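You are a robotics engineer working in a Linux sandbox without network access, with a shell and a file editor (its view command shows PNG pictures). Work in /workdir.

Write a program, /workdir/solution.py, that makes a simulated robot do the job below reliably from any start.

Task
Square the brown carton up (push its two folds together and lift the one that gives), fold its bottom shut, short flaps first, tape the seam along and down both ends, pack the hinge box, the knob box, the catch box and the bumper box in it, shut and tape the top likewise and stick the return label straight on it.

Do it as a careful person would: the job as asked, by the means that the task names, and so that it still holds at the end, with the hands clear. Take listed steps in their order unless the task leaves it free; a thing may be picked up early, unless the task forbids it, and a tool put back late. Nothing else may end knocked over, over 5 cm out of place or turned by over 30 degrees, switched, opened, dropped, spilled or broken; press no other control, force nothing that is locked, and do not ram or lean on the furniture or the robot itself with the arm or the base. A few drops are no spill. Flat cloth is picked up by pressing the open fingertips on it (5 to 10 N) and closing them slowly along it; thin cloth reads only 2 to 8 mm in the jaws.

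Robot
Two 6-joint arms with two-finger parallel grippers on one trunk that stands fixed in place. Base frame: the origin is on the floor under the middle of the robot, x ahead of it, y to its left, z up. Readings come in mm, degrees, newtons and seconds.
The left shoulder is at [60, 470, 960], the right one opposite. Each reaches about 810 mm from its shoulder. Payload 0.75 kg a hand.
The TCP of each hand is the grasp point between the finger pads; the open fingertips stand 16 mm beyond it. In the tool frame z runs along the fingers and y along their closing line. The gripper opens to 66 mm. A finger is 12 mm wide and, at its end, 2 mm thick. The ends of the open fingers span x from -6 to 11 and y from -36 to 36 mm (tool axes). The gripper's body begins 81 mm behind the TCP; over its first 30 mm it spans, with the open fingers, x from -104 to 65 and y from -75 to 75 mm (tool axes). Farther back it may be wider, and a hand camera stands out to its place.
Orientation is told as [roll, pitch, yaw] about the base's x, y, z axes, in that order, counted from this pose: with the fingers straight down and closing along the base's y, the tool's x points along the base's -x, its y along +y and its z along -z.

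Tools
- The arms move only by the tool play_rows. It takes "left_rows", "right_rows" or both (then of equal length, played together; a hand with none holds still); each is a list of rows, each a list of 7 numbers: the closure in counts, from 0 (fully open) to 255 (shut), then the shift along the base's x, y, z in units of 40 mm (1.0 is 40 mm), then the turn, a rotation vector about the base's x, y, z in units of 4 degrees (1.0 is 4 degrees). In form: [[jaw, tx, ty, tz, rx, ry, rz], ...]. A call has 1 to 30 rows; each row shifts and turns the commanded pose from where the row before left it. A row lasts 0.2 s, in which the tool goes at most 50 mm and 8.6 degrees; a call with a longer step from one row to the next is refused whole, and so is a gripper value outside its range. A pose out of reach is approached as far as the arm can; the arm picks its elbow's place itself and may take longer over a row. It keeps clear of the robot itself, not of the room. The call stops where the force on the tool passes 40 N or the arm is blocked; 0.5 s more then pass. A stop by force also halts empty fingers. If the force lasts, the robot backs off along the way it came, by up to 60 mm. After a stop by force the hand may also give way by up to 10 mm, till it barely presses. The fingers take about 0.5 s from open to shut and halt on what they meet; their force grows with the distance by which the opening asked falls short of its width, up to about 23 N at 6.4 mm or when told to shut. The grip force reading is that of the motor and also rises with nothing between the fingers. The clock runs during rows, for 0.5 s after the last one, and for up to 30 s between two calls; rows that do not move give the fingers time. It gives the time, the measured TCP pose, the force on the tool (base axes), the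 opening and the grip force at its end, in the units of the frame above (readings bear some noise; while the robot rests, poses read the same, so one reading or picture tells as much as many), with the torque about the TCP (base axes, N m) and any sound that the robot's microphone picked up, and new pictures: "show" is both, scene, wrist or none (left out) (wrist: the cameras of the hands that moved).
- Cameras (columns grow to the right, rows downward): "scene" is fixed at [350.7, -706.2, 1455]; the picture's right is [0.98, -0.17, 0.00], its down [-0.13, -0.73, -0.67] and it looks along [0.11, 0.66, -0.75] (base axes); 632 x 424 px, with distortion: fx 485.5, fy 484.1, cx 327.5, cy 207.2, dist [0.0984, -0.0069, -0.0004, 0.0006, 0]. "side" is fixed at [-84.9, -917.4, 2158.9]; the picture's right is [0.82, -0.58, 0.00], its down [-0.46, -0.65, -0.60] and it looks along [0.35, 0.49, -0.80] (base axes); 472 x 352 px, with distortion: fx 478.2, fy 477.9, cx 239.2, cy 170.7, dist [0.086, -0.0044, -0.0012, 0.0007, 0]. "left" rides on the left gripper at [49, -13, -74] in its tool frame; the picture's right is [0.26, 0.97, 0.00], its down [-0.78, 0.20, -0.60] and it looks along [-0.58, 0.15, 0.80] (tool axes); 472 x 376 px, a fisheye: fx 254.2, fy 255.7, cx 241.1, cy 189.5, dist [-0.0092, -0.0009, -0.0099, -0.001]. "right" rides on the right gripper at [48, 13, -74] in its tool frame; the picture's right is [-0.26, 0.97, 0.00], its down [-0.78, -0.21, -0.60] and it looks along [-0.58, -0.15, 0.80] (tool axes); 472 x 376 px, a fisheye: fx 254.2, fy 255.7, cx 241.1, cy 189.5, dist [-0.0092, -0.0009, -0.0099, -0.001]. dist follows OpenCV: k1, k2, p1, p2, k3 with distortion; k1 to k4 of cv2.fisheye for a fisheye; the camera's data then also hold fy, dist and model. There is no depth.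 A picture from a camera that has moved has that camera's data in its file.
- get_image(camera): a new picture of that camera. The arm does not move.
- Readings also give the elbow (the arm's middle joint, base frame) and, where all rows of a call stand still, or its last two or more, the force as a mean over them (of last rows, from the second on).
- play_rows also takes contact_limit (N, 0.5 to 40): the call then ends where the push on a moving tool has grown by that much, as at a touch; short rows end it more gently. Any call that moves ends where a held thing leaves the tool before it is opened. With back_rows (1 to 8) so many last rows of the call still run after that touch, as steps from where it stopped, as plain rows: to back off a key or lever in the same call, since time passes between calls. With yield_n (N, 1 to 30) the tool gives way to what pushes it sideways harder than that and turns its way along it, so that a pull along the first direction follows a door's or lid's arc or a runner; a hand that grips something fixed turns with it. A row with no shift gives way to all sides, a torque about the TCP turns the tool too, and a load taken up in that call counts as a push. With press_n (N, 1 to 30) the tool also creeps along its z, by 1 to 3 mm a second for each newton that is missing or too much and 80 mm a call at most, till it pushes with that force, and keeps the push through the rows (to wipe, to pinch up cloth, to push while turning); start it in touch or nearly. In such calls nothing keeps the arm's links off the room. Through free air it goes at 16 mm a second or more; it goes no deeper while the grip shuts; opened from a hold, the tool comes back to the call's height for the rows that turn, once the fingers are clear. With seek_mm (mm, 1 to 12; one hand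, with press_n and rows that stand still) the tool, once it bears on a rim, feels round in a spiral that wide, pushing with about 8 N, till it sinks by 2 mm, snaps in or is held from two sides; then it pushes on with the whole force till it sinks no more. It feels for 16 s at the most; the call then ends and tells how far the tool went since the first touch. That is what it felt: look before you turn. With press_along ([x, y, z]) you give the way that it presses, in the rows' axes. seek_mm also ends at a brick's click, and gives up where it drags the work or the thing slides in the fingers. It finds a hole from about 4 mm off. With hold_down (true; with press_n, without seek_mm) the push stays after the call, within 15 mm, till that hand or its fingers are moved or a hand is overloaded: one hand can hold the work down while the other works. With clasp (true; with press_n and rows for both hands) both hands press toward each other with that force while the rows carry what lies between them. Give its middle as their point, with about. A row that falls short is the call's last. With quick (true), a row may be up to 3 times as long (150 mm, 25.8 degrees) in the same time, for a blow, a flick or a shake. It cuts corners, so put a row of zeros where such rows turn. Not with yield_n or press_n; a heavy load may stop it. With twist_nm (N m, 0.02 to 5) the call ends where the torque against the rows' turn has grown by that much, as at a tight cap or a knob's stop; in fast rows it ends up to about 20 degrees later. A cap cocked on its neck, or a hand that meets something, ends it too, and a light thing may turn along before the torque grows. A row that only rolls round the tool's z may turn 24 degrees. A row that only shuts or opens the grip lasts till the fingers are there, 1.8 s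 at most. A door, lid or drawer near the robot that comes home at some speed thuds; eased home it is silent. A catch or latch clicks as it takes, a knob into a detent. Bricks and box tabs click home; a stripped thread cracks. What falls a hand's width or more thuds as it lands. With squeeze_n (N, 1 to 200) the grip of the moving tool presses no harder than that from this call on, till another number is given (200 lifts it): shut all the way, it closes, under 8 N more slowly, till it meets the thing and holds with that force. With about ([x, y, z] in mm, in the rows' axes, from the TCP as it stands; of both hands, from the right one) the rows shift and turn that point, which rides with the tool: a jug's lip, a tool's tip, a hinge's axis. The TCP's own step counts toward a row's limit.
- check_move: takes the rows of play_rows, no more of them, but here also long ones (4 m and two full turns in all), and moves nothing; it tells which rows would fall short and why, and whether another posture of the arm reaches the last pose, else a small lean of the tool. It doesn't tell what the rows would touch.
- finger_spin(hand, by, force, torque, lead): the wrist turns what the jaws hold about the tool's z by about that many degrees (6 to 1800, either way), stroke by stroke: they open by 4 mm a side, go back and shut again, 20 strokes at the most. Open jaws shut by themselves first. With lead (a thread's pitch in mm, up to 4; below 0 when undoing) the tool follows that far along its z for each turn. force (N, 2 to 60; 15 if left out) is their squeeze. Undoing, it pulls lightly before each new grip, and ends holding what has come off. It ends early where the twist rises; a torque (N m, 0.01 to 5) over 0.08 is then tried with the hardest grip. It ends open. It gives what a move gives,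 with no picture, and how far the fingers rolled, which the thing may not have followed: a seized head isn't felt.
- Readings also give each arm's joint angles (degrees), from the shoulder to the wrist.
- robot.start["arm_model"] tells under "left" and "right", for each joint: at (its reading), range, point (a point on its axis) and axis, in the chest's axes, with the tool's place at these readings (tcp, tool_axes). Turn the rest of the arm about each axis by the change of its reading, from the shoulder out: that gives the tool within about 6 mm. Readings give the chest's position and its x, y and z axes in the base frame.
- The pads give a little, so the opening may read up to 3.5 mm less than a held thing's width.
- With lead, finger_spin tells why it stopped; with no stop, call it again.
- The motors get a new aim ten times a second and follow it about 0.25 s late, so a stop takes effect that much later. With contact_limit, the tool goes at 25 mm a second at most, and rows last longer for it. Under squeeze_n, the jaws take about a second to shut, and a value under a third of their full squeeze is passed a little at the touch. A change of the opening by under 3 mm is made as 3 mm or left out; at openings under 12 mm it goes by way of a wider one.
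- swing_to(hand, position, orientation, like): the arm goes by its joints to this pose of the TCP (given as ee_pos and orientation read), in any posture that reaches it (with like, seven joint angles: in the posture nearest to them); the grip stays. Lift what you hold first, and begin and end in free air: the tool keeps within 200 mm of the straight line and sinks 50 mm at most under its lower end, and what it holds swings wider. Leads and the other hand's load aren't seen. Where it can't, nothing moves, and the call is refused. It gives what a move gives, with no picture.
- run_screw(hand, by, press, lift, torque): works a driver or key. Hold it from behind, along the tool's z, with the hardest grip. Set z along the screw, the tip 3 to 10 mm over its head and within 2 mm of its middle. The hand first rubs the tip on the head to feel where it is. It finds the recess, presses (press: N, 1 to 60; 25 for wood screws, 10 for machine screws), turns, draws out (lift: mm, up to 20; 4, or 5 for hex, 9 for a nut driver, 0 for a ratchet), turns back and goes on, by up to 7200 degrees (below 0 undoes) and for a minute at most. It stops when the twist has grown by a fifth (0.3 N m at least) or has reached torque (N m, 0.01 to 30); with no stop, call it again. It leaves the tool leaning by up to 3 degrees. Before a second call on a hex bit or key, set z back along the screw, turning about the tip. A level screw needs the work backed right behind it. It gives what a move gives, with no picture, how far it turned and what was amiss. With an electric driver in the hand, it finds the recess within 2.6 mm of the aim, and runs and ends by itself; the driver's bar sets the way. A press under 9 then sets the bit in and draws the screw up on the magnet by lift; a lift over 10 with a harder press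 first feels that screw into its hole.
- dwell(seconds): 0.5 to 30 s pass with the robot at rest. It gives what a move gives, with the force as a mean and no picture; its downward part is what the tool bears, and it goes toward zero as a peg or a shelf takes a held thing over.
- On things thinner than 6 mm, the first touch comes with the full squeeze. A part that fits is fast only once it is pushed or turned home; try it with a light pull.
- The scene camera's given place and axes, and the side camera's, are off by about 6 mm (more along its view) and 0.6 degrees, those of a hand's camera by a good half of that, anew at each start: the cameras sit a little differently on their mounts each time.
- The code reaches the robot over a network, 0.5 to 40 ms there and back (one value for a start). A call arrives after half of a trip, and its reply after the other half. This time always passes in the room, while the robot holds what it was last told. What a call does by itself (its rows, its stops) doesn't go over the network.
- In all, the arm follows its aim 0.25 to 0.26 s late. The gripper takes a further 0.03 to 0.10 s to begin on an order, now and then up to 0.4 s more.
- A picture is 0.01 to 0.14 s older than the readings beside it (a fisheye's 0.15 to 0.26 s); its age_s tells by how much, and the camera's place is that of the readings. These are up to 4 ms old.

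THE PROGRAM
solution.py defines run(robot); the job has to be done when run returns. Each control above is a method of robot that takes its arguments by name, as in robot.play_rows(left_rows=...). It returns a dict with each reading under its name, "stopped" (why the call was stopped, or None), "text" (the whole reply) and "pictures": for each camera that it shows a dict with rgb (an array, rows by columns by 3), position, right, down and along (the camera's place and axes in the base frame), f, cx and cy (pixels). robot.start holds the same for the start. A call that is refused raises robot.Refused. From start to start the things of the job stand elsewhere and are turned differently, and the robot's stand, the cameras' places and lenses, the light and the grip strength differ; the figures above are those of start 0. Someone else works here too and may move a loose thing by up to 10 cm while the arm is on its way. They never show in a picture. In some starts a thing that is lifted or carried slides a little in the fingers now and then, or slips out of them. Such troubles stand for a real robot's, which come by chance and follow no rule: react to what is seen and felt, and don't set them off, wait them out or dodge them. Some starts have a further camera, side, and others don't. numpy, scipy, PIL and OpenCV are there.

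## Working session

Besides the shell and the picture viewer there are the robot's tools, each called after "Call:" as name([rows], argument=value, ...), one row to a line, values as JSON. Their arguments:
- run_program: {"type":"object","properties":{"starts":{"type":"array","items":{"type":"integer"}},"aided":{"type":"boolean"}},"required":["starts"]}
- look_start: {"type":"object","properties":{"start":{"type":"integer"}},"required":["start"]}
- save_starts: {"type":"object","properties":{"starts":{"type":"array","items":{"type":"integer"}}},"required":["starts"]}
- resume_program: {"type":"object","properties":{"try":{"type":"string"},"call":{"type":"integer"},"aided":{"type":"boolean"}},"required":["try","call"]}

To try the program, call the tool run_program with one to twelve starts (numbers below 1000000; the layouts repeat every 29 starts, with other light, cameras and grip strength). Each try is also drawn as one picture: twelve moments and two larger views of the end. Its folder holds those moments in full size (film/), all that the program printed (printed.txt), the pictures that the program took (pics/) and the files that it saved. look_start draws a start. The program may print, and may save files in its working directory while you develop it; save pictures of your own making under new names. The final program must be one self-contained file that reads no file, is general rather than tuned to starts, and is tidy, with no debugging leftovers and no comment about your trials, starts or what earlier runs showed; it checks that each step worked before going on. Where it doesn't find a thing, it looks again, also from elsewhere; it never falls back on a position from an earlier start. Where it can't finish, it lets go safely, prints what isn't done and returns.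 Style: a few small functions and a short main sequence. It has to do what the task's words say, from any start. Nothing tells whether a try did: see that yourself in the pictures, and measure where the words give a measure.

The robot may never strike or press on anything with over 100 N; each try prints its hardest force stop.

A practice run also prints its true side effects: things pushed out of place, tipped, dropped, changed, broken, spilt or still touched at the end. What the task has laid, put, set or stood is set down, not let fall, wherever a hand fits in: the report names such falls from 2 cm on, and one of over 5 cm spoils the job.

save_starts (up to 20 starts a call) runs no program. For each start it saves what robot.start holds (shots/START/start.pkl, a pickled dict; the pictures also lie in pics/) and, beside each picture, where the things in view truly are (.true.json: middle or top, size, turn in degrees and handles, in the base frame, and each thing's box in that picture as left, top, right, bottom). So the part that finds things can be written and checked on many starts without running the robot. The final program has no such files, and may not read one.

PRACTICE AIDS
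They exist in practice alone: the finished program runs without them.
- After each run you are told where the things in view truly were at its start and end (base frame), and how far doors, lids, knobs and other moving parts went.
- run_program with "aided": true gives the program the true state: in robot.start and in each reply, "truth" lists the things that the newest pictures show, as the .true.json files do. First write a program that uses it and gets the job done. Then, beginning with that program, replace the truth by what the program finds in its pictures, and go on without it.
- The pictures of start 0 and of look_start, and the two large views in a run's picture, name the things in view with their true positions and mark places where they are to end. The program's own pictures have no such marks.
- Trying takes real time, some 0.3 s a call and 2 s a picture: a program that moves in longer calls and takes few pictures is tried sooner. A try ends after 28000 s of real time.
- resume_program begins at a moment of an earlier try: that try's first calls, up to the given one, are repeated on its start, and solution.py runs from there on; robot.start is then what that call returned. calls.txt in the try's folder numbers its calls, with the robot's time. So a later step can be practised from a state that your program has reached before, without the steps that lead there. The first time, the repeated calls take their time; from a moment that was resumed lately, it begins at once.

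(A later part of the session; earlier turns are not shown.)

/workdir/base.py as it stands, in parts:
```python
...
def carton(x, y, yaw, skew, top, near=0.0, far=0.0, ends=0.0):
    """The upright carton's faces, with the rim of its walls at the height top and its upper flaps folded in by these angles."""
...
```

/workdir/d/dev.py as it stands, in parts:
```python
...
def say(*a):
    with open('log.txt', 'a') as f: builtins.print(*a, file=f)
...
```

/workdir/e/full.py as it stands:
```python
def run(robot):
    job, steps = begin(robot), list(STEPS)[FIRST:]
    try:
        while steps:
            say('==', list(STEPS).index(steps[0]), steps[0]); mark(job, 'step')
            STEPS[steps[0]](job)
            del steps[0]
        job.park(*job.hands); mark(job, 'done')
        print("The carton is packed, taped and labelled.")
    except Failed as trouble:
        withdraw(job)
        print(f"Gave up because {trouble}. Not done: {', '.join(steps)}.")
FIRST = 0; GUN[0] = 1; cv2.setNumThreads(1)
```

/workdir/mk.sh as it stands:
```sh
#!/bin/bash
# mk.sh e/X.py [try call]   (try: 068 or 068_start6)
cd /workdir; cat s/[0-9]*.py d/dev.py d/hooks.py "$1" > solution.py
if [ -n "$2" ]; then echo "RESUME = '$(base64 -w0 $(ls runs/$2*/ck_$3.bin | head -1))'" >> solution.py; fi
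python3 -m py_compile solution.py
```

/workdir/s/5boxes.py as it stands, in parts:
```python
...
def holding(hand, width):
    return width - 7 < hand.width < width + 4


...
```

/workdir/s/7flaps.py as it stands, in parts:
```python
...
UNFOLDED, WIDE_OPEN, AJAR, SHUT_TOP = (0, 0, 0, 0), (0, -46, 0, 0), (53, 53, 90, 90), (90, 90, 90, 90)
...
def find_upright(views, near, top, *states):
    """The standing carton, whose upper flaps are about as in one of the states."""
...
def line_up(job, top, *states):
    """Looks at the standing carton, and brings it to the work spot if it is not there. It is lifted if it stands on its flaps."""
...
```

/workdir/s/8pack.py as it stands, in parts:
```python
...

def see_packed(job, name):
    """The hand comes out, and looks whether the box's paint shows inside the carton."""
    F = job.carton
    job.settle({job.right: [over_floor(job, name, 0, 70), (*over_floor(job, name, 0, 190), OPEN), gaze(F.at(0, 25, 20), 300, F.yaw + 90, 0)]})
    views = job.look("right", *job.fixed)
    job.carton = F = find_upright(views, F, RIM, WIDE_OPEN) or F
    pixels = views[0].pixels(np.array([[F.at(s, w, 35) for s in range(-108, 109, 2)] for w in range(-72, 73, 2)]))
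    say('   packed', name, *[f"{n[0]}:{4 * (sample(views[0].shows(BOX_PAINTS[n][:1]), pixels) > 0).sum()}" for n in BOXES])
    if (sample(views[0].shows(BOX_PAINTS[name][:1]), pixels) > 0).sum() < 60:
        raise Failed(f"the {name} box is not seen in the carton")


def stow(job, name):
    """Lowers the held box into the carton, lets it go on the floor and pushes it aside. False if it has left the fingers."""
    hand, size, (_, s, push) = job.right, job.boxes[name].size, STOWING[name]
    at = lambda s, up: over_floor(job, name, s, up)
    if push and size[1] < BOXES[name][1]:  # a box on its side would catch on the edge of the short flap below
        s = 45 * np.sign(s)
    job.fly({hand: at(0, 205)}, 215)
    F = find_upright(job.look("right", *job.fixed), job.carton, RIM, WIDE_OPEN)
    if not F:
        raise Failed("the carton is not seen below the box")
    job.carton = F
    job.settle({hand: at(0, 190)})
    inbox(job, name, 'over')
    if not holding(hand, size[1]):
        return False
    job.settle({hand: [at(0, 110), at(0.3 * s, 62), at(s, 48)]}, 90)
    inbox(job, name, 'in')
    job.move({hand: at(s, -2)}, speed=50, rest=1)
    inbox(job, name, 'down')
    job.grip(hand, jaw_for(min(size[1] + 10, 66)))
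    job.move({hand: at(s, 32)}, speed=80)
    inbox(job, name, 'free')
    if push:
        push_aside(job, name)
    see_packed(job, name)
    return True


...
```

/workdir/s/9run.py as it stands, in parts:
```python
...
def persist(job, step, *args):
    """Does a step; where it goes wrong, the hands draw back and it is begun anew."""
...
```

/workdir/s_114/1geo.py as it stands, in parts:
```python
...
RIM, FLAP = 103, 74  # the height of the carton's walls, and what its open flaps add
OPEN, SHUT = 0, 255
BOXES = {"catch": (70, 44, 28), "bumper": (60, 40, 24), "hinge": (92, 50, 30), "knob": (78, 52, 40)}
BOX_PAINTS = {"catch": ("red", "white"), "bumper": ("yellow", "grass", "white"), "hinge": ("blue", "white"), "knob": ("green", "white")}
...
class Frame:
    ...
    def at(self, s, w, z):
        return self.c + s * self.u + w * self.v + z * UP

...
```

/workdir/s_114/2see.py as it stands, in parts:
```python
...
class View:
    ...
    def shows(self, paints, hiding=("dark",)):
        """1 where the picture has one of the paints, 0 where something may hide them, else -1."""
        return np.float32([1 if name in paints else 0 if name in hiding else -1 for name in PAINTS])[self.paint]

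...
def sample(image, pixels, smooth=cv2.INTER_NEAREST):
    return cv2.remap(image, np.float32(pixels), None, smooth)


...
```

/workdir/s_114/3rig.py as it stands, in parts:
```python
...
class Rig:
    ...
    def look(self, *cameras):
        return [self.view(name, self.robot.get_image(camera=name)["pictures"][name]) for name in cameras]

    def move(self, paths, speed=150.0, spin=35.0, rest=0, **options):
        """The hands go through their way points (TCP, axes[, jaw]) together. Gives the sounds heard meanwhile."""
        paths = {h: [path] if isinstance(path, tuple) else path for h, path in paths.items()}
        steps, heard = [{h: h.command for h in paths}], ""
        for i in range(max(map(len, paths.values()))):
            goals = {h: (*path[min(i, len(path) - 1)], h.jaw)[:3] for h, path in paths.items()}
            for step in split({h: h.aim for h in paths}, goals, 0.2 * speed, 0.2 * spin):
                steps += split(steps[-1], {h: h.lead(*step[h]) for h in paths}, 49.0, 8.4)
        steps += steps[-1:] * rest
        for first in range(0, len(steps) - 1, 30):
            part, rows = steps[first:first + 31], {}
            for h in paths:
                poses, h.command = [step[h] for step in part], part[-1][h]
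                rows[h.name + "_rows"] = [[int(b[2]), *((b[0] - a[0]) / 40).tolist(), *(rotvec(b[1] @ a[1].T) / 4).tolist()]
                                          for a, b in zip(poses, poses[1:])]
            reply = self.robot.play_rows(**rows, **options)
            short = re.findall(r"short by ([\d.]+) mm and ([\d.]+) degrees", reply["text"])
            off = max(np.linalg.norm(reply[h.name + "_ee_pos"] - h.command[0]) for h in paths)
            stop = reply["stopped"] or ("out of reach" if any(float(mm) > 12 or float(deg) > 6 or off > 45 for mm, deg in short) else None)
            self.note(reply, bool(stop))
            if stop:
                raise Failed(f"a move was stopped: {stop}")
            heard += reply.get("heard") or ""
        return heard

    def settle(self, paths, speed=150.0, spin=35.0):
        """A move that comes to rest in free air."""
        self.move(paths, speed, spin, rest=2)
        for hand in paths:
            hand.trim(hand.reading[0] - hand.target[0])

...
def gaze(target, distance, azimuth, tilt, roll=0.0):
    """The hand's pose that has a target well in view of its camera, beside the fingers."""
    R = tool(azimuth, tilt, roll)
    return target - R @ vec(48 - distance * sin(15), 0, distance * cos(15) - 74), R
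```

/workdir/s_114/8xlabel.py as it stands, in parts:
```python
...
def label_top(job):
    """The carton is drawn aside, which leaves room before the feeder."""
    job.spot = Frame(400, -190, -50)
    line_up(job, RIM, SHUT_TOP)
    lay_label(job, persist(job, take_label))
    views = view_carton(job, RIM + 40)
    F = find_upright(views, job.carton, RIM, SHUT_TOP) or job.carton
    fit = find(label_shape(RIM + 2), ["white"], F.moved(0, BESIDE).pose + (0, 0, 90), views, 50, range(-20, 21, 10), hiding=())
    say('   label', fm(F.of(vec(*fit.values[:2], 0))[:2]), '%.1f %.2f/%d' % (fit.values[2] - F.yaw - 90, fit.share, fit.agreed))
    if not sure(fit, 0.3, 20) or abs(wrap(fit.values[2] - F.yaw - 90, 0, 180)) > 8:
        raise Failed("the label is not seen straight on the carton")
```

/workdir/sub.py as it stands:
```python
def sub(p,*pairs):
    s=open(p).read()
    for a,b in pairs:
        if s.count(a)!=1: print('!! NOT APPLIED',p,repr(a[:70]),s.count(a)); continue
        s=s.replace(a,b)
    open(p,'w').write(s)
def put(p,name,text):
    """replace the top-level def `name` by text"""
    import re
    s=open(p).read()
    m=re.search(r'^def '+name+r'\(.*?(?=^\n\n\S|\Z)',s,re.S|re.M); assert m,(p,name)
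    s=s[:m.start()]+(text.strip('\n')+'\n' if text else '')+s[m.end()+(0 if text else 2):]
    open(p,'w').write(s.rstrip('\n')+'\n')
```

```bash
cd /workdir; cat sub.py; nproc; python3 - <<'E'
from sub import *
sub('s/8xlabel.py', ("    line_up(job, RIM, SHUT_TOP)\n", "    persist(job, line_up, RIM, SHUT_TOP)\n"))
sub('s/3rig.py', ("""            reply = self.robot.play_rows(**rows, **options)
""", """            try:
                reply = self.robot.play_rows(**rows, **options)
            except self.robot.Refused as refusal:
                reply = {**self.reply, "stopped": str(refusal)}
"""))
put('s/8pack.py', 'see_packed', '''def packed(job, name):
    """Whether the box's paint shows inside the carton."""
    F = job.carton
    job.settle({job.right: (*gaze(F.at(0, 25, 20), 300, F.yaw + 90, 0), OPEN)})
    views = job.look("right", *job.fixed)
    job.carton = F = find_upright(views, F, RIM, WIDE_OPEN) or F
    pixels = views[0].pixels(np.array([[F.at(s, w, 35) for s in range(-108, 109, 2)] for w in range(-72, 73, 2)]))
    say('   packed', name, *[f"{n[0]}:{4 * (sample(views[0].shows(BOX_PAINTS[n][:1]), pixels) > 0).sum()}" for n in BOXES])
    return (sample(views[0].shows(BOX_PAINTS[name][:1]), pixels) > 0).sum() > 60
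''')
sub('s/8pack.py', ("""    if not holding(hand, size[1]):
        return False
""", """    if not holding(hand, size[1]):
        return packed(job, name)
"""), ("""    see_packed(job, name)
    return True
""", """    job.move({hand: [at(0, 70), (*at(0, 190), OPEN)]})
    return packed(job, name)
"""), ("False if it has left the fingers.", "Tells whether it is then seen there."))
E
sed -n '/^def packed/,/^def pack_box/p' s/8pack.py; cat s/1geo.py
```

```text
def sub(p,*pairs):
    s=open(p).read()
    for a,b in pairs:
        if s.count(a)!=1: print('!! NOT APPLIED',p,repr(a[:70]),s.count(a)); continue
        s=s.replace(a,b)
    open(p,'w').write(s)
def put(p,name,text):
    """replace the top-level def `name` by text"""
    import re
    s=open(p).read()
    m=re.search(r'^def '+name+r'\(.*?(?=^\n\n\S|\Z)',s,re.S|re.M); assert m,(p,name)
    s=s[:m.start()]+(text.strip('\n')+'\n' if text else '')+s[m.end()+(0 if text else 2):]
    open(p,'w').write(s.rstrip('\n')+'\n')
2
def packed(job, name):
    """Whether the box's paint shows inside the carton."""
    F = job.carton
    job.settle({job.right: (*gaze(F.at(0, 25, 20), 300, F.yaw + 90, 0), OPEN)})
    views = job.look("right", *job.fixed)
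    job.carton = F = find_upright(views, F, RIM, WIDE_OPEN) or F
    pixels = views[0].pixels(np.array([[F.at(s, w, 35) for s in range(-108, 109, 2)] for w in range(-72, 73, 2)]))
    say('   packed', name, *[f"{n[0]}:{4 * (sample(views[0].shows(BOX_PAINTS[n][:1]), pixels) > 0).sum()}" for n in BOXES])
    return (sample(views[0].shows(BOX_PAINTS[name][:1]), pixels) > 0).sum() > 60


def stow(job, name):
    """Lowers the held box into the carton, lets it go on the floor and pushes it aside. Tells whether it is then seen there."""
    hand, size, (_, s, push) = job.right, job.boxes[name].size, STOWING[name]
    at = lambda s, up: over_floor(job, name, s, up)
    if push and size[1] < BOXES[name][1]:  # a box on its side would catch on the edge of the short flap below
        s = 45 * np.sign(s)
    job.fly({hand: at(0, 205)}, 215)
    F = find_upright(job.look("right", *job.fixed), job.carton, RIM, WIDE_OPEN)
    if not F:
        raise Failed("the carton is not seen below the box")
    job.carton = F
    job.settle({hand: at(0, 190)})
    inbox(job, name, 'over')
    if not holding(hand, size[1]):
        return packed(job, name)
    job.settle({hand: [at(0, 110), at(0.3 * s, 62), at(s, 48)]}, 90)
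    inbox(job, name, 'in')
    job.move({hand: at(s, -2)}, speed=50, rest=1)
    inbox(job, name, 'down')
    job.grip(hand, jaw_for(min(size[1] + 10, 66)))
    job.move({hand: at(s, 32)}, speed=80)
    inbox(job, name, 'free')
    if push:
        push_aside(job, name)
    job.move({hand: [at(0, 70), (*at(0, 190), OPEN)]})
    return packed(job, name)


def pack_box(job, name):
"""Erects, packs, tapes and labels the carton. Millimetres, degrees and newtons, in the base frame."""
import re
from contextlib import suppress

import cv2
import numpy as np
from scipy.linalg import block_diag
from scipy.spatial.transform import Rotation

TABLE = 740.0
UP = np.array([0.0, 0.0, 1.0])
SHOULDER = {"left": np.array([60.0, 470.0, 960.0]), "right": np.array([60.0, -470.0, 960.0])}
STIFFNESS = np.array([78.0, 250, 227, 38, 70, 10])  # N m per radian, from the waist to the wrist
TIP = 16.0
RIM, FLAP = 103, 74  # the height of the carton's walls, and what its open flaps add
OPEN, SHUT = 0, 255
BOXES = {"catch": (70, 44, 28), "bumper": (60, 40, 24), "hinge": (92, 50, 30), "knob": (78, 52, 40)}
BOX_PAINTS = {"catch": ("red", "white"), "bumper": ("yellow", "grass", "white"), "hinge": ("blue", "white"), "knob": ("green", "white")}
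FOOTPRINT = np.array([(s, w, 0) for s in np.linspace(-0.5, 0.5, 7) for w in np.linspace(-0.5, 0.5, 5)])


class Failed(Exception):
    pass


# ---------------------------------------------------------------- geometry

def vec(*v):
    return np.array(v, float)


def unit(v):
    return np.asarray(v, float) / np.linalg.norm(v)


def sin(deg):
    return np.sin(np.radians(deg))


def cos(deg):
    return np.cos(np.radians(deg))


def heading(deg):
    return vec(cos(deg), sin(deg), 0)


def bearing(v):
    return float(np.degrees(np.arctan2(v[1], v[0])))


def wrap(deg, about=0.0, period=360.0):
    return (deg - about + period / 2) % period - period / 2 + about


def spun(degrees):
    return cv2.Rodrigues(np.radians(degrees))[0]


def turn(axis, deg):
    return spun(unit(axis) * deg)


def rotvec(R):
    return Rotation.from_matrix(R).as_rotvec(degrees=True)


def tool(azimuth, tilt, roll=0.0):
    """Tool axes: the fingers lean from straight down by tilt towards azimuth, then roll about themselves."""
    return turn(UP, azimuth) @ turn((0, 1, 0), -tilt) @ np.diag([-1.0, 1, -1]) @ turn(UP, roll)


def at_tip(point, R, *jaw, aside=0.0):
    """The way point that puts the fingertips at a point; with aside, the upper fingertip that far from the middle (lower, if negative)."""
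    return (point - TIP * R[:, 2] - np.sign(R[2, 1]) * aside * R[:, 1], R, *jaw)


def jaw_for(width):
    return int(round(SHUT * (1 - width / 66)))


class Frame:
    """A place on the table, and the size of what stands there. Its coordinates are s along u, w along v and z above the table."""

    def __init__(self, x, y, yaw, size=(0, 0, 0)):
        self.c, self.yaw, self.u, self.v = vec(x, y, TABLE), yaw, heading(yaw), heading(yaw + 90)
        self.pose, self.size = vec(x, y, yaw), vec(*size)

    def at(self, s, w, z):
        return self.c + s * self.u + w * self.v + z * UP

    def of(self, p):
        return (p - self.c) @ np.array([self.u, self.v, UP]).T

    def moved(self, s, w, size=None):
        return Frame(*self.at(s, w, 0)[:2], self.yaw, self.size if size is None else size)

    def towards(self, other, share):
        return Frame(*(self.pose + share * (other.pose - self.pose)), self.size)

    def footprint(self):
        return self.c + FOOTPRINT * self.size @ np.array([self.u, self.v, UP])


def clearance(points, things):
    """How far the points keep from the nearest of some things; negative inside one."""
    gaps = [(abs(F.of(points)) - F.size * (0.5, 0.5, 1)).max(1).min() for F in things]
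    return min(gaps, default=99)


def gap(F, things):
    return min(clearance(F.footprint(), things), *(clearance(thing.footprint(), [F]) for thing in things))


# ---------------------------------------------------------------- the arm

def joints(side, p, R):
    """Waist, shoulder, elbow, forearm roll, wrist bend and wrist roll for a TCP pose; the arm is straight if it is too far."""
    w = p - 200 * R[:, 2] - SHOULDER[side]
    d = np.clip(np.linalg.norm(w), 60, 605.8)
    upper = np.degrees(np.arctan2(np.hypot(w[0], w[1]), w[2]) - np.arccos((305.9 ** 2 + d * d - 300 ** 2) / (2 * 305.9 * d)))
    fore = upper + 180 - np.degrees(np.arccos((305.9 ** 2 + 300 ** 2 - d * d) / (2 * 305.9 * 300)))
    M = tool(bearing(w), 180 - fore).T @ R
    return vec(bearing(w), upper - 11.3, fore - upper + 11.3, bearing(M[:, 2]), bearing((M[2, 2], np.hypot(*M[:2, 2]))), bearing((-M[2, 0], M[2, 1])))


def posed(side, q):
    """The TCP pose for these joint angles."""
    out, upper, fore = heading(q[0]), q[1] + 11.3, q[1] + q[2]
    wrist = SHOULDER[side] + 305.9 * (sin(upper) * out + cos(upper) * UP) + 300 * (sin(fore) * out + cos(fore) * UP)
    R = tool(q[0], 180 - fore) @ turn(UP, q[3]) @ turn((0, 1, 0), q[4]) @ turn(UP, q[5])
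    return wrist + 200 * R[:, 2], R


def nudged(side, p, R, change):
    """The pose after the joints have turned a little."""
    q = joints(side, p, R)
    after, R = posed(side, q + change)
    return p + after - posed(side, q)[0], R


def pushing(side, pose, force, torque=None):
    """The way point at which the soft joints, held at the pose, exert a force and a torque about the TCP (or else at the fingertips)."""
    p, R = pose[:2]
    torque = np.cross(TIP * R[:, 2], force) if torque is None else torque
    loads = [(q - p) @ force + np.radians(rotvec(Q @ R.T)) @ torque for q, Q in (nudged(side, p, R, e) for e in np.eye(6))]
    return (*nudged(side, p, R, 3.283 * vec(*loads) / STIFFNESS), *pose[2:])


def slack(side, p, R, *_):
    """The least that a pose leaves of the joints' ranges, the arm's reach and the way to its stand; negative where it can't be had."""
    q, reach = joints(side, p, R)[1:], 604 - np.linalg.norm(p - 200 * R[:, 2] - SHOULDER[side])
    stand = (p + BODY @ R.T - (195, 1e4, 855)).max(1).min()
    return min(*(q - (-99, -99, -168, 12, -168)), *((68, 175, 168, 122, 168) - q), reach, stand)


def ease(side, path):
    """The least slack along a path; negative where the wrist would have to flip."""
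    flips = np.abs(np.diff([joints(side, *w[:2]) for w in path], axis=0)).max(initial=0) > 170
    return min(-50 if flips else 99, *(slack(side, *w) for w in path))


def lattice(x, y, z):
    return np.stack(np.meshgrid(*(np.linspace(a, b, 2 + int((b - a) / 14)) for a, b in (x, y, z))), -1).reshape(-1, 3)


# Points of the hand behind its fingers, in tool axes: finger roots, rail, both cameras and wrist.
BODY = np.vstack([lattice((-37, 20), (-60, 60), (-75, -52)), lattice((-22, 22), (-75, 75), (-100, -75)), lattice((45, 65), (-26, 26), (-92, -72)),
                  lattice((-104, -55), (-21, 21), (-125, -80)), lattice((-28, 28), (-35, 35), (-215, -100))])
FINGERS = np.array([(x, side * (33 + thick * share), z) for z, thick in ((16, 2), (4, 7), (-8, 13), (-20, 18), (-35, 25))
                    for x in (-7, 11) for side in (-1, 1) for share in (0, 1)], float)
HAND = np.vstack([BODY, FINGERS])


def above(p, R, floor):
    """The pose, raised if need be till all of the hand is that high above the table."""
    return p + max(0, TABLE + floor - p[2] - (HAND @ R[2]).min()) * UP, R


def within_reach(side, p, R):
    """The pose, drawn towards the shoulder if it would stretch the arm."""
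    w = p - 200 * R[:, 2] - SHOULDER[side]
    excess = np.hypot(*w[:2]) - np.sqrt(max(598 ** 2 - w[2] ** 2, 0))
    return p - max(excess, 0) * heading(bearing(w)), R


def cloud(p, R, *_):
    return p + HAND @ R.T
```

```bash
cd /workdir; ./mk.sh e/full.py && rm -rf s_117 && cp -r s s_117
```

```text
(no output)
```

Call:
run_program(starts=[24,25,26,27,28,29,30,32,33,34,35,39], aided=true)

```text
start 24: the program ran to its end; ended at 1256 s after 702 calls; force stops 0; side effects: none; picture: runs/117_start24/film.png
truly, at the start (base frame, mm): brown carton middle [462.0, -112.0, 742.0], turned -62.0 degrees; hinge box middle [338.0, 108.0, 755.0], turned -157.0 degrees; brown carton inside top [422.0, -133.0, 818.0], turned -62.0 degrees; knob box middle [375.0, 237.0, 760.0], turned 49.0 degrees; catch box middle [458.0, 134.0, 754.0], turned -30.0 degrees; bumper box middle [476.0, 239.0, 752.0], turned 82.0 degrees; return label middle [576.0, 136.0, 815.0], turned -63.0 degrees; brown carton left bottom flap middle [370.0, -120.0, 748.0], turned to 0.0 degrees (shut 90.0, open 0.0); brown carton front bottom flap middle [383.0, -153.0, 742.0], turned to 0.0 degrees (shut 90.0, open 0.0); brown carton left wall middle [445.0, -81.0, 748.0], turned to 2.0 degrees (shut 90.0, open 0.0); brown carton left top flap middle [520.0, -41.0, 748.0], turned to 0.0 degrees (shut 90.0, open 0.0); brown carton back bottom flap middle [453.0, -286.0, 751.0], turned to 0.0 degrees (shut 90.0, open 0.0); brown carton front top flap middle [540.0, -70.0, 742.0], turned to 0.0 degrees (shut 90.0, open 0.0); brown carton back wall middle [532.0, -244.0, 751.0], turned to 178.0 degrees (shut 90.0, open 0.0); brown carton right bottom flap middle [473.0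, -315.0, 744.0], turned to -0.0 degrees (shut 90.0, open 0.0); label feeder middle [599.0, 147.0, 777.0], turned -63.0 degrees
truly, at the end (base frame, mm): brown carton middle [465.0, -129.0, 792.0], turned -47.0 degrees; return label middle [440.0, -159.0, 845.0], turned -137.0 degrees; brown carton back top flap middle [381.0, -209.0, 843.0], turned to 90.1 degrees (shut 90.0, open 0.0); brown carton right top flap middle [459.0, -237.0, 839.0], turned to 90.4 degrees (shut 90.0, open 0.0); brown carton back wall middle [353.0, -235.0, 792.0], turned to 90.8 degrees (shut 90.0, open 0.0); brown carton right wall middle [485.0, -264.0, 792.0], turned to 89.2 degrees (shut 90.0, open 0.0); brown carton front top flap middle [437.0, -155.0, 843.0], turned to 90.3 degrees (shut 90.0, open 0.0); brown carton left top flap middle [360.0, -127.0, 839.0], turned to 90.4 degrees (shut 90.0, open 0.0); blue tape gun middle [530.0, -532.0, 769.0], turned 12.0 degrees; brown carton left wall middle [333.0, -100.0, 792.0], turned to 89.2 degrees (shut 90.0, open 0.0); label feeder middle [599.0, 148.0, 777.0], turned -63.0 degrees
truly, parts that move: brown carton left bottom flap turns from 90 (shut) to 0 (open) degrees: 0 at the start, 0 to 159.6 on the way, 89.7 at the end; brown carton front bottom flap turns from 90 (shut) to 0 (open) degrees: 0 at the start, -1.3 to 91 on the way, 90 at the end; brown carton left wall turns from 90 (shut) to 0 (open) degrees: 2 at the start, 2 to 135 on the way, 89.2 at the end; brown carton left top flap turns from 90 (shut) to 0 (open) degrees: 0 at the start, 0 to 146.3 on the way, 90.4 at the end; brown carton back bottom flap turns from 90 (shut) to 0 (open) degrees: 0 at the start, -10.6 to 91 on the way, 90 at the end; brown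 carton front top flap turns from 90 (shut) to 0 (open) degrees: 0 at the start, -89.5 to 90.5 on the way, 90.3 at the end; brown carton back wall turns from 90 (shut) to 0 (open) degrees: 178 at the start, 45 to 178 on the way, 90.8 at the end; brown carton right bottom flap turns from 90 (shut) to 0 (open) degrees: -0 at the start, -0 to 161.3 on the way, 89.7 at the end
Trying again: the tape broke.
Trying again: the tape broke.
The carton is packed, taped and labelled.

start 25: the program ran to its end; ended at 1392 s after 794 calls; force stops 1, the hardest at 46 N; side effects: none; picture: runs/117_start25/film.png
truly, at the start (base frame, mm): hinge box middle [416.0, 255.0, 755.0], turned 137.0 degrees; brown carton inside top [489.0, -163.0, 818.0], turned -103.0 degrees; knob box middle [375.0, 108.0, 760.0], turned -165.0 degrees; catch box middle [350.0, -179.0, 754.0], turned -101.0 degrees; bumper box middle [386.0, 3.0, 752.0], turned 175.0 degrees; return label middle [592.0, 64.0, 815.0], turned -119.0 degrees; label feeder middle [614.0, 51.0, 777.0], turned -119.0 degrees; brown carton back bottom flap middle [411.0, -299.0, 751.0], turned to 0.0 degrees (shut 90.0, open 0.0); brown carton right bottom flap middle [407.0, -334.0, 744.0], turned to -0.0 degrees (shut 90.0, open 0.0); brown carton front bottom flap middle [446.0, -153.0, 742.0], turned to 0.0 degrees (shut 90.0, open 0.0); brown carton left bottom flap middle [458.0, -120.0, 748.0], turned to 0.0 degrees (shut 90.0, open 0.0); brown carton back wall middle [498.0, -319.0, 751.0], turned to 178.0 degrees (shut 90.0, open 0.0); brown carton right wall middle [490.0, -354.0, 744.0], turned to 2.0 degrees (shut 90.0, open 0.0); brown carton left wall middle [541.0, -139.0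, 748.0], turned to 2.0 degrees (shut 90.0, open 0.0); brown carton back top flap middle [584.0, -340.0, 751.0], turned to 0.0 degrees (shut 90.0, open 0.0); brown carton right top flap middle [572.0, -373.0, 744.0], turned to -0.0 degrees (shut 90.0, open 0.0)
truly, at the end (base frame, mm): brown carton middle [466.0, -131.0, 792.0], turned -49.0 degrees; return label middle [447.0, -163.0, 845.0], turned -138.0 degrees; brown carton back top flap middle [383.0, -211.0, 843.0], turned to 90.0 degrees (shut 90.0, open 0.0); brown carton right top flap middle [457.0, -240.0, 839.0], turned to 90.0 degrees (shut 90.0, open 0.0); brown carton back wall middle [354.0, -236.0, 792.0], turned to 92.5 degrees (shut 90.0, open 0.0); brown carton right wall middle [483.0, -268.0, 792.0], turned to 87.5 degrees (shut 90.0, open 0.0); brown carton front top flap middle [437.0, -156.0, 843.0], turned to 90.3 degrees (shut 90.0, open 0.0); brown carton left top flap middle [363.0, -127.0, 839.0], turned to 90.0 degrees (shut 90.0, open 0.0); brown carton left wall middle [337.0, -99.0, 792.0], turned to 87.5 degrees (shut 90.0, open 0.0); blue tape gun middle [544.0, -586.0, 769.0], turned 31.0 degrees; label feeder middle [615.0, 52.0, 777.0], turned -119.0 degrees
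truly, parts that move: brown carton back bottom flap turns from 90 (shut) to 0 (open) degrees: 0 at the start, -10.7 to 91 on the way, 90 at the end; brown carton right bottom flap turns from 90 (shut) to 0 (open) degrees: -0 at the start, -0 to 162.2 on the way, 89.7 at the end; brown carton front bottom flap turns from 90 (shut) to 0 (open) degrees: 0 at the start, -5.3 to 90.9 on the way, 90 at the end; brown carton left bottom flap turns from 90 (shut) to 0 (open) degrees: 0 at the start, 0 to 159 on the way, 89.9 at the end; brown carton back wall turns from 90 (shut) to 0 (open) degrees: 178 at the start, 45 to 178 on the way, 92.5 at the end; brown carton right wall turns from 90 (shut) to 0 (open) degrees: 2 at the start, 2 to 135 on the way, 87.5 at the end; brown carton left wall turns from 90 (shut) to 0 (open) degrees: 2 at the start, 2 to 135 on the way, 87.5 at the end; brown carton back top flap turns from 90 (shut) to 0 (open) degrees: 0 at the start, -0.8 to 90.3 on the way, 90 at the end
Trying again: a move was stopped: out of reach.
Trying again: a move was stopped: out of reach.
Trying again: the tape broke.
Trying again: a move was stopped: out of reach.
The carton is packed, taped and labelled.

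start 26: the program ran to its end; ended at 1037 s after 576 calls; force stops 0; side effects: none; picture: runs/117_start26/film.png
truly, at the start (base frame, mm): brown carton middle [383.0, -230.0, 742.0], turned -70.0 degrees; hinge box middle [307.0, 232.0, 755.0], turned 127.0 degrees; brown carton inside top [341.0, -246.0, 818.0], turned -70.0 degrees; knob box middle [307.0, 79.0, 760.0], turned -17.0 degrees; catch box middle [443.0, 84.0, 754.0], turned -92.0 degrees; bumper box middle [405.0, -35.0, 752.0], turned 170.0 degrees; return label middle [563.0, 86.0, 815.0], turned -62.0 degrees; brown carton back wall middle [434.0, -371.0, 751.0], turned to 178.0 degrees (shut 90.0, open 0.0); brown carton back bottom flap middle [351.0, -402.0, 751.0], turned to 0.0 degrees (shut 90.0, open 0.0); brown carton right wall middle [446.0, -405.0, 744.0], turned to 2.0 degrees (shut 90.0, open 0.0); brown carton right bottom flap middle [366.0, -433.0, 744.0], turned to -0.0 degrees (shut 90.0, open 0.0); brown carton back top flap middle [518.0, -341.0, 751.0], turned to 0.0 degrees (shut 90.0, open 0.0); brown carton front bottom flap middle [300.0, -260.0, 742.0], turned to 0.0 degrees (shut 90.0, open 0.0); brown carton left wall middle [372.0, -197.0, 748.0], turned to 2.0 degrees (shut 90.0, open 0.0); brown carton left bottom flap middle [292.0, -226.0, 748.0], turned to 0.0 degrees (shut 90.0, open 0.0); brown carton front top flap middle [467.0, -200.0, 742.0], turned to 0.0 degrees (shut 90.0, open 0.0)
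truly, at the end (base frame, mm): brown carton middle [463.0, -136.0, 792.0], turned -49.0 degrees; return label middle [439.0, -166.0, 845.0], turned -138.0 degrees; brown carton back top flap middle [377.0, -213.0, 843.0], turned to 89.7 degrees (shut 90.0, open 0.0); brown carton right top flap middle [454.0, -243.0, 839.0], turned to 90.0 degrees (shut 90.0, open 0.0); brown carton back wall middle [348.0, -238.0, 792.0], turned to 90.4 degrees (shut 90.0, open 0.0); brown carton right wall middle [479.0, -271.0, 792.0], turned to 89.6 degrees (shut 90.0, open 0.0); brown carton front top flap middle [434.0, -161.0, 843.0], turned to 90.3 degrees (shut 90.0, open 0.0); brown carton left top flap middle [357.0, -132.0, 839.0], turned to 90.0 degrees (shut 90.0, open 0.0); blue tape gun middle [451.0, -590.0, 769.0], turned 18.0 degrees; brown carton left wall middle [332.0, -103.0, 792.0], turned to 89.6 degrees (shut 90.0, open 0.0); label feeder middle [586.0, 98.0, 777.0], turned -62.0 degrees
truly, parts that move: brown carton back wall turns from 90 (shut) to 0 (open) degrees: 178 at the start, 45 to 178 on the way, 90.4 at the end; brown carton back bottom flap turns from 90 (shut) to 0 (open) degrees: 0 at the start, -8.7 to 90.8 on the way, 90 at the end; brown carton right wall turns from 90 (shut) to 0 (open) degrees: 2 at the start, 2 to 135 on the way, 89.6 at the end; brown carton right bottom flap turns from 90 (shut) to 0 (open) degrees: -0 at the start, -0 to 158.5 on the way, 89.7 at the end; brown carton back top flap turns from 90 (shut) to 0 (open) degrees: 0 at the start, -1.7 to 90.5 on the way, 89.7 at the end; brown carton front bottom flap turns from 90 (shut) to 0 (open) degrees: 0 at the start, -3.5 to 90.8 on the way, 90 at the end; brown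 carton left wall turns from 90 (shut) to 0 (open) degrees: 2 at the start, 2 to 135 on the way, 89.6 at the end; brown carton left bottom flap turns from 90 (shut) to 0 (open) degrees: 0 at the start, 0 to 159.5 on the way, 90 at the end
The carton is packed, taped and labelled.

start 27: the program ran to its end; ended at 84 s after 47 calls; force stops 0; side effects: none; picture: runs/117_start27/film.png
truly, at the start (base frame, mm): brown carton middle [456.0, -51.0, 742.0], turned -80.0 degrees; hinge box middle [383.0, 134.0, 755.0], turned 113.0 degrees; brown carton inside top [412.0, -59.0, 818.0], turned -80.0 degrees; knob box middle [572.0, 221.0, 760.0], turned -78.0 degrees; catch box middle [533.0, 123.0, 754.0], turned -151.0 degrees; bumper box middle [485.0, 248.0, 752.0], turned -98.0 degrees; return label middle [668.0, 186.0, 815.0], turned -90.0 degrees; brown carton back bottom flap middle [393.0, -214.0, 751.0], turned to 0.0 degrees (shut 90.0, open 0.0); brown carton front bottom flap middle [368.0, -66.0, 742.0], turned to 0.0 degrees (shut 90.0, open 0.0); brown carton left bottom flap middle [366.0, -31.0, 748.0], turned to 0.0 degrees (shut 90.0, open 0.0); brown carton right bottom flap middle [403.0, -248.0, 744.0], turned to -0.0 degrees (shut 90.0, open 0.0); brown carton back wall middle [481.0, -199.0, 751.0], turned to 178.0 degrees (shut 90.0, open 0.0); brown carton left wall middle [450.0, -17.0, 748.0], turned to 2.0 degrees (shut 90.0, open 0.0); brown carton right wall middle [487.0, -234.0, 744.0], turned to 2.0 degrees (shut 90.0, open 0.0); label feeder middle [694.0, 186.0, 777.0], turned -90.0 degrees; brown carton back top flap middle [569.0, -184.0, 751.0], turned to 0.0 degrees (shut 90.0, open 0.0)
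truly, at the end (base frame, mm): brown carton middle [456.0, -51.0, 742.0], turned -80.0 degrees; hinge box middle [383.0, 134.0, 755.0], turned 113.0 degrees; brown carton inside top [412.0, -59.0, 818.0], turned -80.0 degrees; knob box middle [572.0, 221.0, 760.0], turned -78.0 degrees; catch box middle [533.0, 123.0, 754.0], turned -151.0 degrees; bumper box middle [485.0, 248.0, 752.0], turned -98.0 degrees; return label middle [668.0, 186.0, 815.0], turned -90.0 degrees; brown carton right bottom flap middle [403.0, -248.0, 744.0], turned to -0.0 degrees (shut 90.0, open 0.0); brown carton back bottom flap middle [393.0, -214.0, 751.0], turned to 0.0 degrees (shut 90.0, open 0.0); blue tape gun middle [516.0, -453.0, 769.0], turned -8.0 degrees; brown carton right wall middle [487.0, -234.0, 744.0], turned to 2.0 degrees (shut 90.0, open 0.0); brown carton back wall middle [481.0, -199.0, 751.0], turned to 178.0 degrees (shut 90.0, open 0.0); brown carton back top flap middle [569.0, -184.0, 751.0], turned to 0.0 degrees (shut 90.0, open 0.0); brown carton front bottom flap middle [368.0, -66.0, 742.0], turned to 0.0 degrees (shut 90.0, open 0.0); brown carton left bottom flap middle [366.0, -31.0, 748.0], turned to 0.0 degrees (shut 90.0, open 0.0); brown carton left wall middle [450.0, -17.0, 748.0], turned to 2.0 degrees (shut 90.0, open 0.0)
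truly, parts that move: brown carton back bottom flap turns from 90 (shut) to 0 (open) degrees: 0 at the start, 0 to 0 on the way, 0 at the end; brown carton front bottom flap turns from 90 (shut) to 0 (open) degrees: 0 at the start, 0 to 0 on the way, 0 at the end; brown carton left bottom flap turns from 90 (shut) to 0 (open) degrees: 0 at the start, 0 to 0 on the way, 0 at the end; brown carton right bottom flap turns from 90 (shut) to 0 (open) degrees: -0 at the start, -0 to -0 on the way, -0 at the end; brown carton back wall turns from 90 (shut) to 0 (open) degrees: 178 at the start, 178 to 178 on the way, 178 at the end; brown carton left wall turns from 90 (shut) to 0 (open) degrees: 2 at the start, 2 to 2 on the way, 2 at the end; brown carton right wall turns from 90 (shut) to 0 (open) degrees: 2 at the start, 2 to 2 on the way, 2 at the end; brown carton back top flap turns from 90 (shut) to 0 (open) degrees: 0 at the start, 0 to 0 on the way, 0 at the end
Gave up because not all things were found on the table. Not done: find the things, clear the work place, square the carton, stand it bottom up, shut and tape the bottom, turn it over, pack the boxes, shut and tape the top, stick the label on.

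start 28: the program ran to its end; ended at 89 s after 47 calls; force stops 0; side effects: none; picture: runs/117_start28/film.png
truly, at the start (base frame, mm): brown carton middle [465.0, -239.0, 742.0], turned -86.0 degrees; hinge box middle [407.0, -44.0, 755.0], turned 63.0 degrees; brown carton inside top [420.0, -242.0, 818.0], turned -86.0 degrees; knob box middle [358.0, 110.0, 760.0], turned -159.0 degrees; catch box middle [516.0, -46.0, 754.0], turned -79.0 degrees; bumper box middle [503.0, 102.0, 752.0], turned 158.0 degrees; return label middle [608.0, 89.0, 815.0], turned -73.0 degrees; brown carton back wall middle [476.0, -388.0, 751.0], turned to 178.0 degrees (shut 90.0, open 0.0); brown carton back bottom flap middle [387.0, -395.0, 751.0], turned to 0.0 degrees (shut 90.0, open 0.0); brown carton back top flap middle [564.0, -382.0, 751.0], turned to 0.0 degrees (shut 90.0, open 0.0); brown carton front bottom flap middle [376.0, -245.0, 742.0], turned to 0.0 degrees (shut 90.0, open 0.0); brown carton left wall middle [462.0, -204.0, 748.0], turned to 2.0 degrees (shut 90.0, open 0.0); brown carton left bottom flap middle [378.0, -210.0, 748.0], turned to 0.0 degrees (shut 90.0, open 0.0); brown carton front top flap middle [553.0, -232.0, 742.0], turned to 0.0 degrees (shut 90.0, open 0.0); blue tape gun middle [565.0, -587.0, 769.0], turned 21.0 degrees; brown carton left top flap middle [547.0, -198.0, 748.0], turned to 0.0 degrees (shut 90.0, open 0.0)
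truly, at the end (base frame, mm): brown carton middle [465.0, -239.0, 742.0], turned -86.0 degrees; hinge box middle [407.0, -44.0, 755.0], turned 63.0 degrees; brown carton inside top [420.0, -242.0, 818.0], turned -86.0 degrees; knob box middle [358.0, 110.0, 760.0], turned -159.0 degrees; catch box middle [516.0, -46.0, 754.0], turned -79.0 degrees; bumper box middle [503.0, 102.0, 752.0], turned 158.0 degrees; return label middle [608.0, 89.0, 815.0], turned -73.0 degrees; brown carton back bottom flap middle [387.0, -395.0, 751.0], turned to 0.0 degrees (shut 90.0, open 0.0); brown carton back wall middle [476.0, -388.0, 751.0], turned to 178.0 degrees (shut 90.0, open 0.0); brown carton front bottom flap middle [376.0, -245.0, 742.0], turned to 0.0 degrees (shut 90.0, open 0.0); brown carton left bottom flap middle [378.0, -210.0, 748.0], turned to 0.0 degrees (shut 90.0, open 0.0); brown carton left wall middle [462.0, -204.0, 748.0], turned to 2.0 degrees (shut 90.0, open 0.0); brown carton back top flap middle [564.0, -382.0, 751.0], turned to 0.0 degrees (shut 90.0, open 0.0); brown carton front top flap middle [553.0, -232.0, 742.0], turned to 0.0 degrees (shut 90.0, open 0.0); brown carton left top flap middle [547.0, -198.0, 748.0], turned to 0.0 degrees (shut 90.0, open 0.0); blue tape gun middle [565.0, -587.0, 769.0], turned 21.0 degrees
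truly, parts that move: brown carton back wall turns from 90 (shut) to 0 (open) degrees: 178 at the start, 178 to 178 on the way, 178 at the end; brown carton back bottom flap turns from 90 (shut) to 0 (open) degrees: 0 at the start, 0 to 0 on the way, 0 at the end; brown carton back top flap turns from 90 (shut) to 0 (open) degrees: 0 at the start, 0 to 0 on the way, 0 at the end; brown carton front bottom flap turns from 90 (shut) to 0 (open) degrees: 0 at the start, 0 to 0 on the way, 0 at the end; brown carton left wall turns from 90 (shut) to 0 (open) degrees: 2 at the start, 2 to 2 on the way, 2 at the end; brown carton left bottom flap turns from 90 (shut) to 0 (open) degrees: 0 at the start, 0 to 0 on the way, 0 at the end; brown carton front top flap turns from 90 (shut) to 0 (open) degrees: 0 at the start, 0 to 0 on the way, 0 at the end; brown carton left top flap turns from 90 (shut) to 0 (open) degrees: 0 at the start, 0 to 0 on the way, 0 at the end
Gave up because not all things were found on the table. Not done: find the things, clear the work place, square the carton, stand it bottom up, shut and tape the bottom, turn it over, pack the boxes, shut and tape the top, stick the label on.

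start 29: the program ran to its end; ended at 1309 s after 730 calls; force stops 6, the hardest at 40 N; side effects: none; picture: runs/117_start29/film.png
truly, at the start (base frame, mm): brown carton middle [426.0, -142.0, 742.0], turned -74.0 degrees; hinge box middle [485.0, 105.0, 755.0], turned 172.0 degrees; brown carton inside top [384.0, -154.0, 818.0], turned -74.0 degrees; knob box middle [460.0, 200.0, 760.0], turned -112.0 degrees; catch box middle [572.0, -20.0, 754.0], turned 88.0 degrees; bumper box middle [546.0, 325.0, 752.0], turned -33.0 degrees; return label middle [665.0, 201.0, 815.0], turned -70.0 degrees; brown carton left bottom flap middle [335.0, -132.0, 748.0], turned to 0.0 degrees (shut 90.0, open 0.0); brown carton front bottom flap middle [341.0, -167.0, 742.0], turned to 0.0 degrees (shut 90.0, open 0.0); brown carton left wall middle [417.0, -108.0, 748.0], turned to 2.0 degrees (shut 90.0, open 0.0); brown carton back bottom flap middle [383.0, -310.0, 751.0], turned to 0.0 degrees (shut 90.0, open 0.0); brown carton left top flap middle [498.0, -84.0, 748.0], turned to 0.0 degrees (shut 90.0, open 0.0); brown carton front top flap middle [512.0, -117.0, 742.0], turned to 0.0 degrees (shut 90.0, open 0.0); brown carton back wall middle [468.0, -286.0, 751.0], turned to 178.0 degrees (shut 90.0, open 0.0); brown carton right bottom flap middle [396.0, -343.0, 744.0], turned to -0.0 degrees (shut 90.0, open 0.0); brown carton right wall middle [478.0, -320.0, 744.0], turned to 2.0 degrees (shut 90.0, open 0.0)
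truly, at the end (base frame, mm): brown carton middle [458.0, -18.0, 792.0], turned -50.0 degrees; return label middle [665.0, 201.0, 815.0], turned -70.0 degrees; blue tape gun middle [497.0, -253.0, 786.0], turned 63.0 degrees; brown carton right top flap middle [447.0, -127.0, 839.0], turned to 90.0 degrees (shut 90.0, open 0.0); brown carton back top flap middle [373.0, -96.0, 843.0], turned to 90.1 degrees (shut 90.0, open 0.0); brown carton back wall middle [343.0, -120.0, 792.0], turned to 92.5 degrees (shut 90.0, open 0.0); brown carton right wall middle [472.0, -155.0, 792.0], turned to 87.5 degrees (shut 90.0, open 0.0); brown carton left top flap middle [355.0, -11.0, 839.0], turned to 90.0 degrees (shut 90.0, open 0.0); brown carton left wall middle [329.0, 17.0, 792.0], turned to 87.5 degrees (shut 90.0, open 0.0); brown carton front top flap middle [428.0, -42.0, 843.0], turned to 90.3 degrees (shut 90.0, open 0.0); label feeder middle [689.0, 210.0, 777.0], turned -70.0 degrees
truly, parts that move: brown carton left bottom flap turns from 90 (shut) to 0 (open) degrees: 0 at the start, 0 to 159.7 on the way, 89.9 at the end; brown carton front bottom flap turns from 90 (shut) to 0 (open) degrees: 0 at the start, -0.4 to 90.7 on the way, 90.3 at the end; brown carton left wall turns from 90 (shut) to 0 (open) degrees: 2 at the start, 2 to 135 on the way, 87.5 at the end; brown carton back bottom flap turns from 90 (shut) to 0 (open) degrees: 0 at the start, -9.5 to 90.7 on the way, 90 at the end; brown carton left top flap turns from 90 (shut) to 0 (open) degrees: 0 at the start, 0 to 146.1 on the way, 90 at the end; brown carton front top flap turns from 90 (shut) to 0 (open) degrees: 0 at the start, -86.3 to 90.3 on the way, 90.3 at the end; brown carton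 back wall turns from 90 (shut) to 0 (open) degrees: 178 at the start, 45 to 178 on the way, 92.5 at the end; brown carton right bottom flap turns from 90 (shut) to 0 (open) degrees: -0 at the start, -0 to 159.5 on the way, 89.7 at the end
Trying again: the tape broke.
Trying again: a move was stopped: stopped in row 5 (right hand): the force on the tool passed its limit at 40 N (the readings are from after the stop); the commanded pose is now the measured one.
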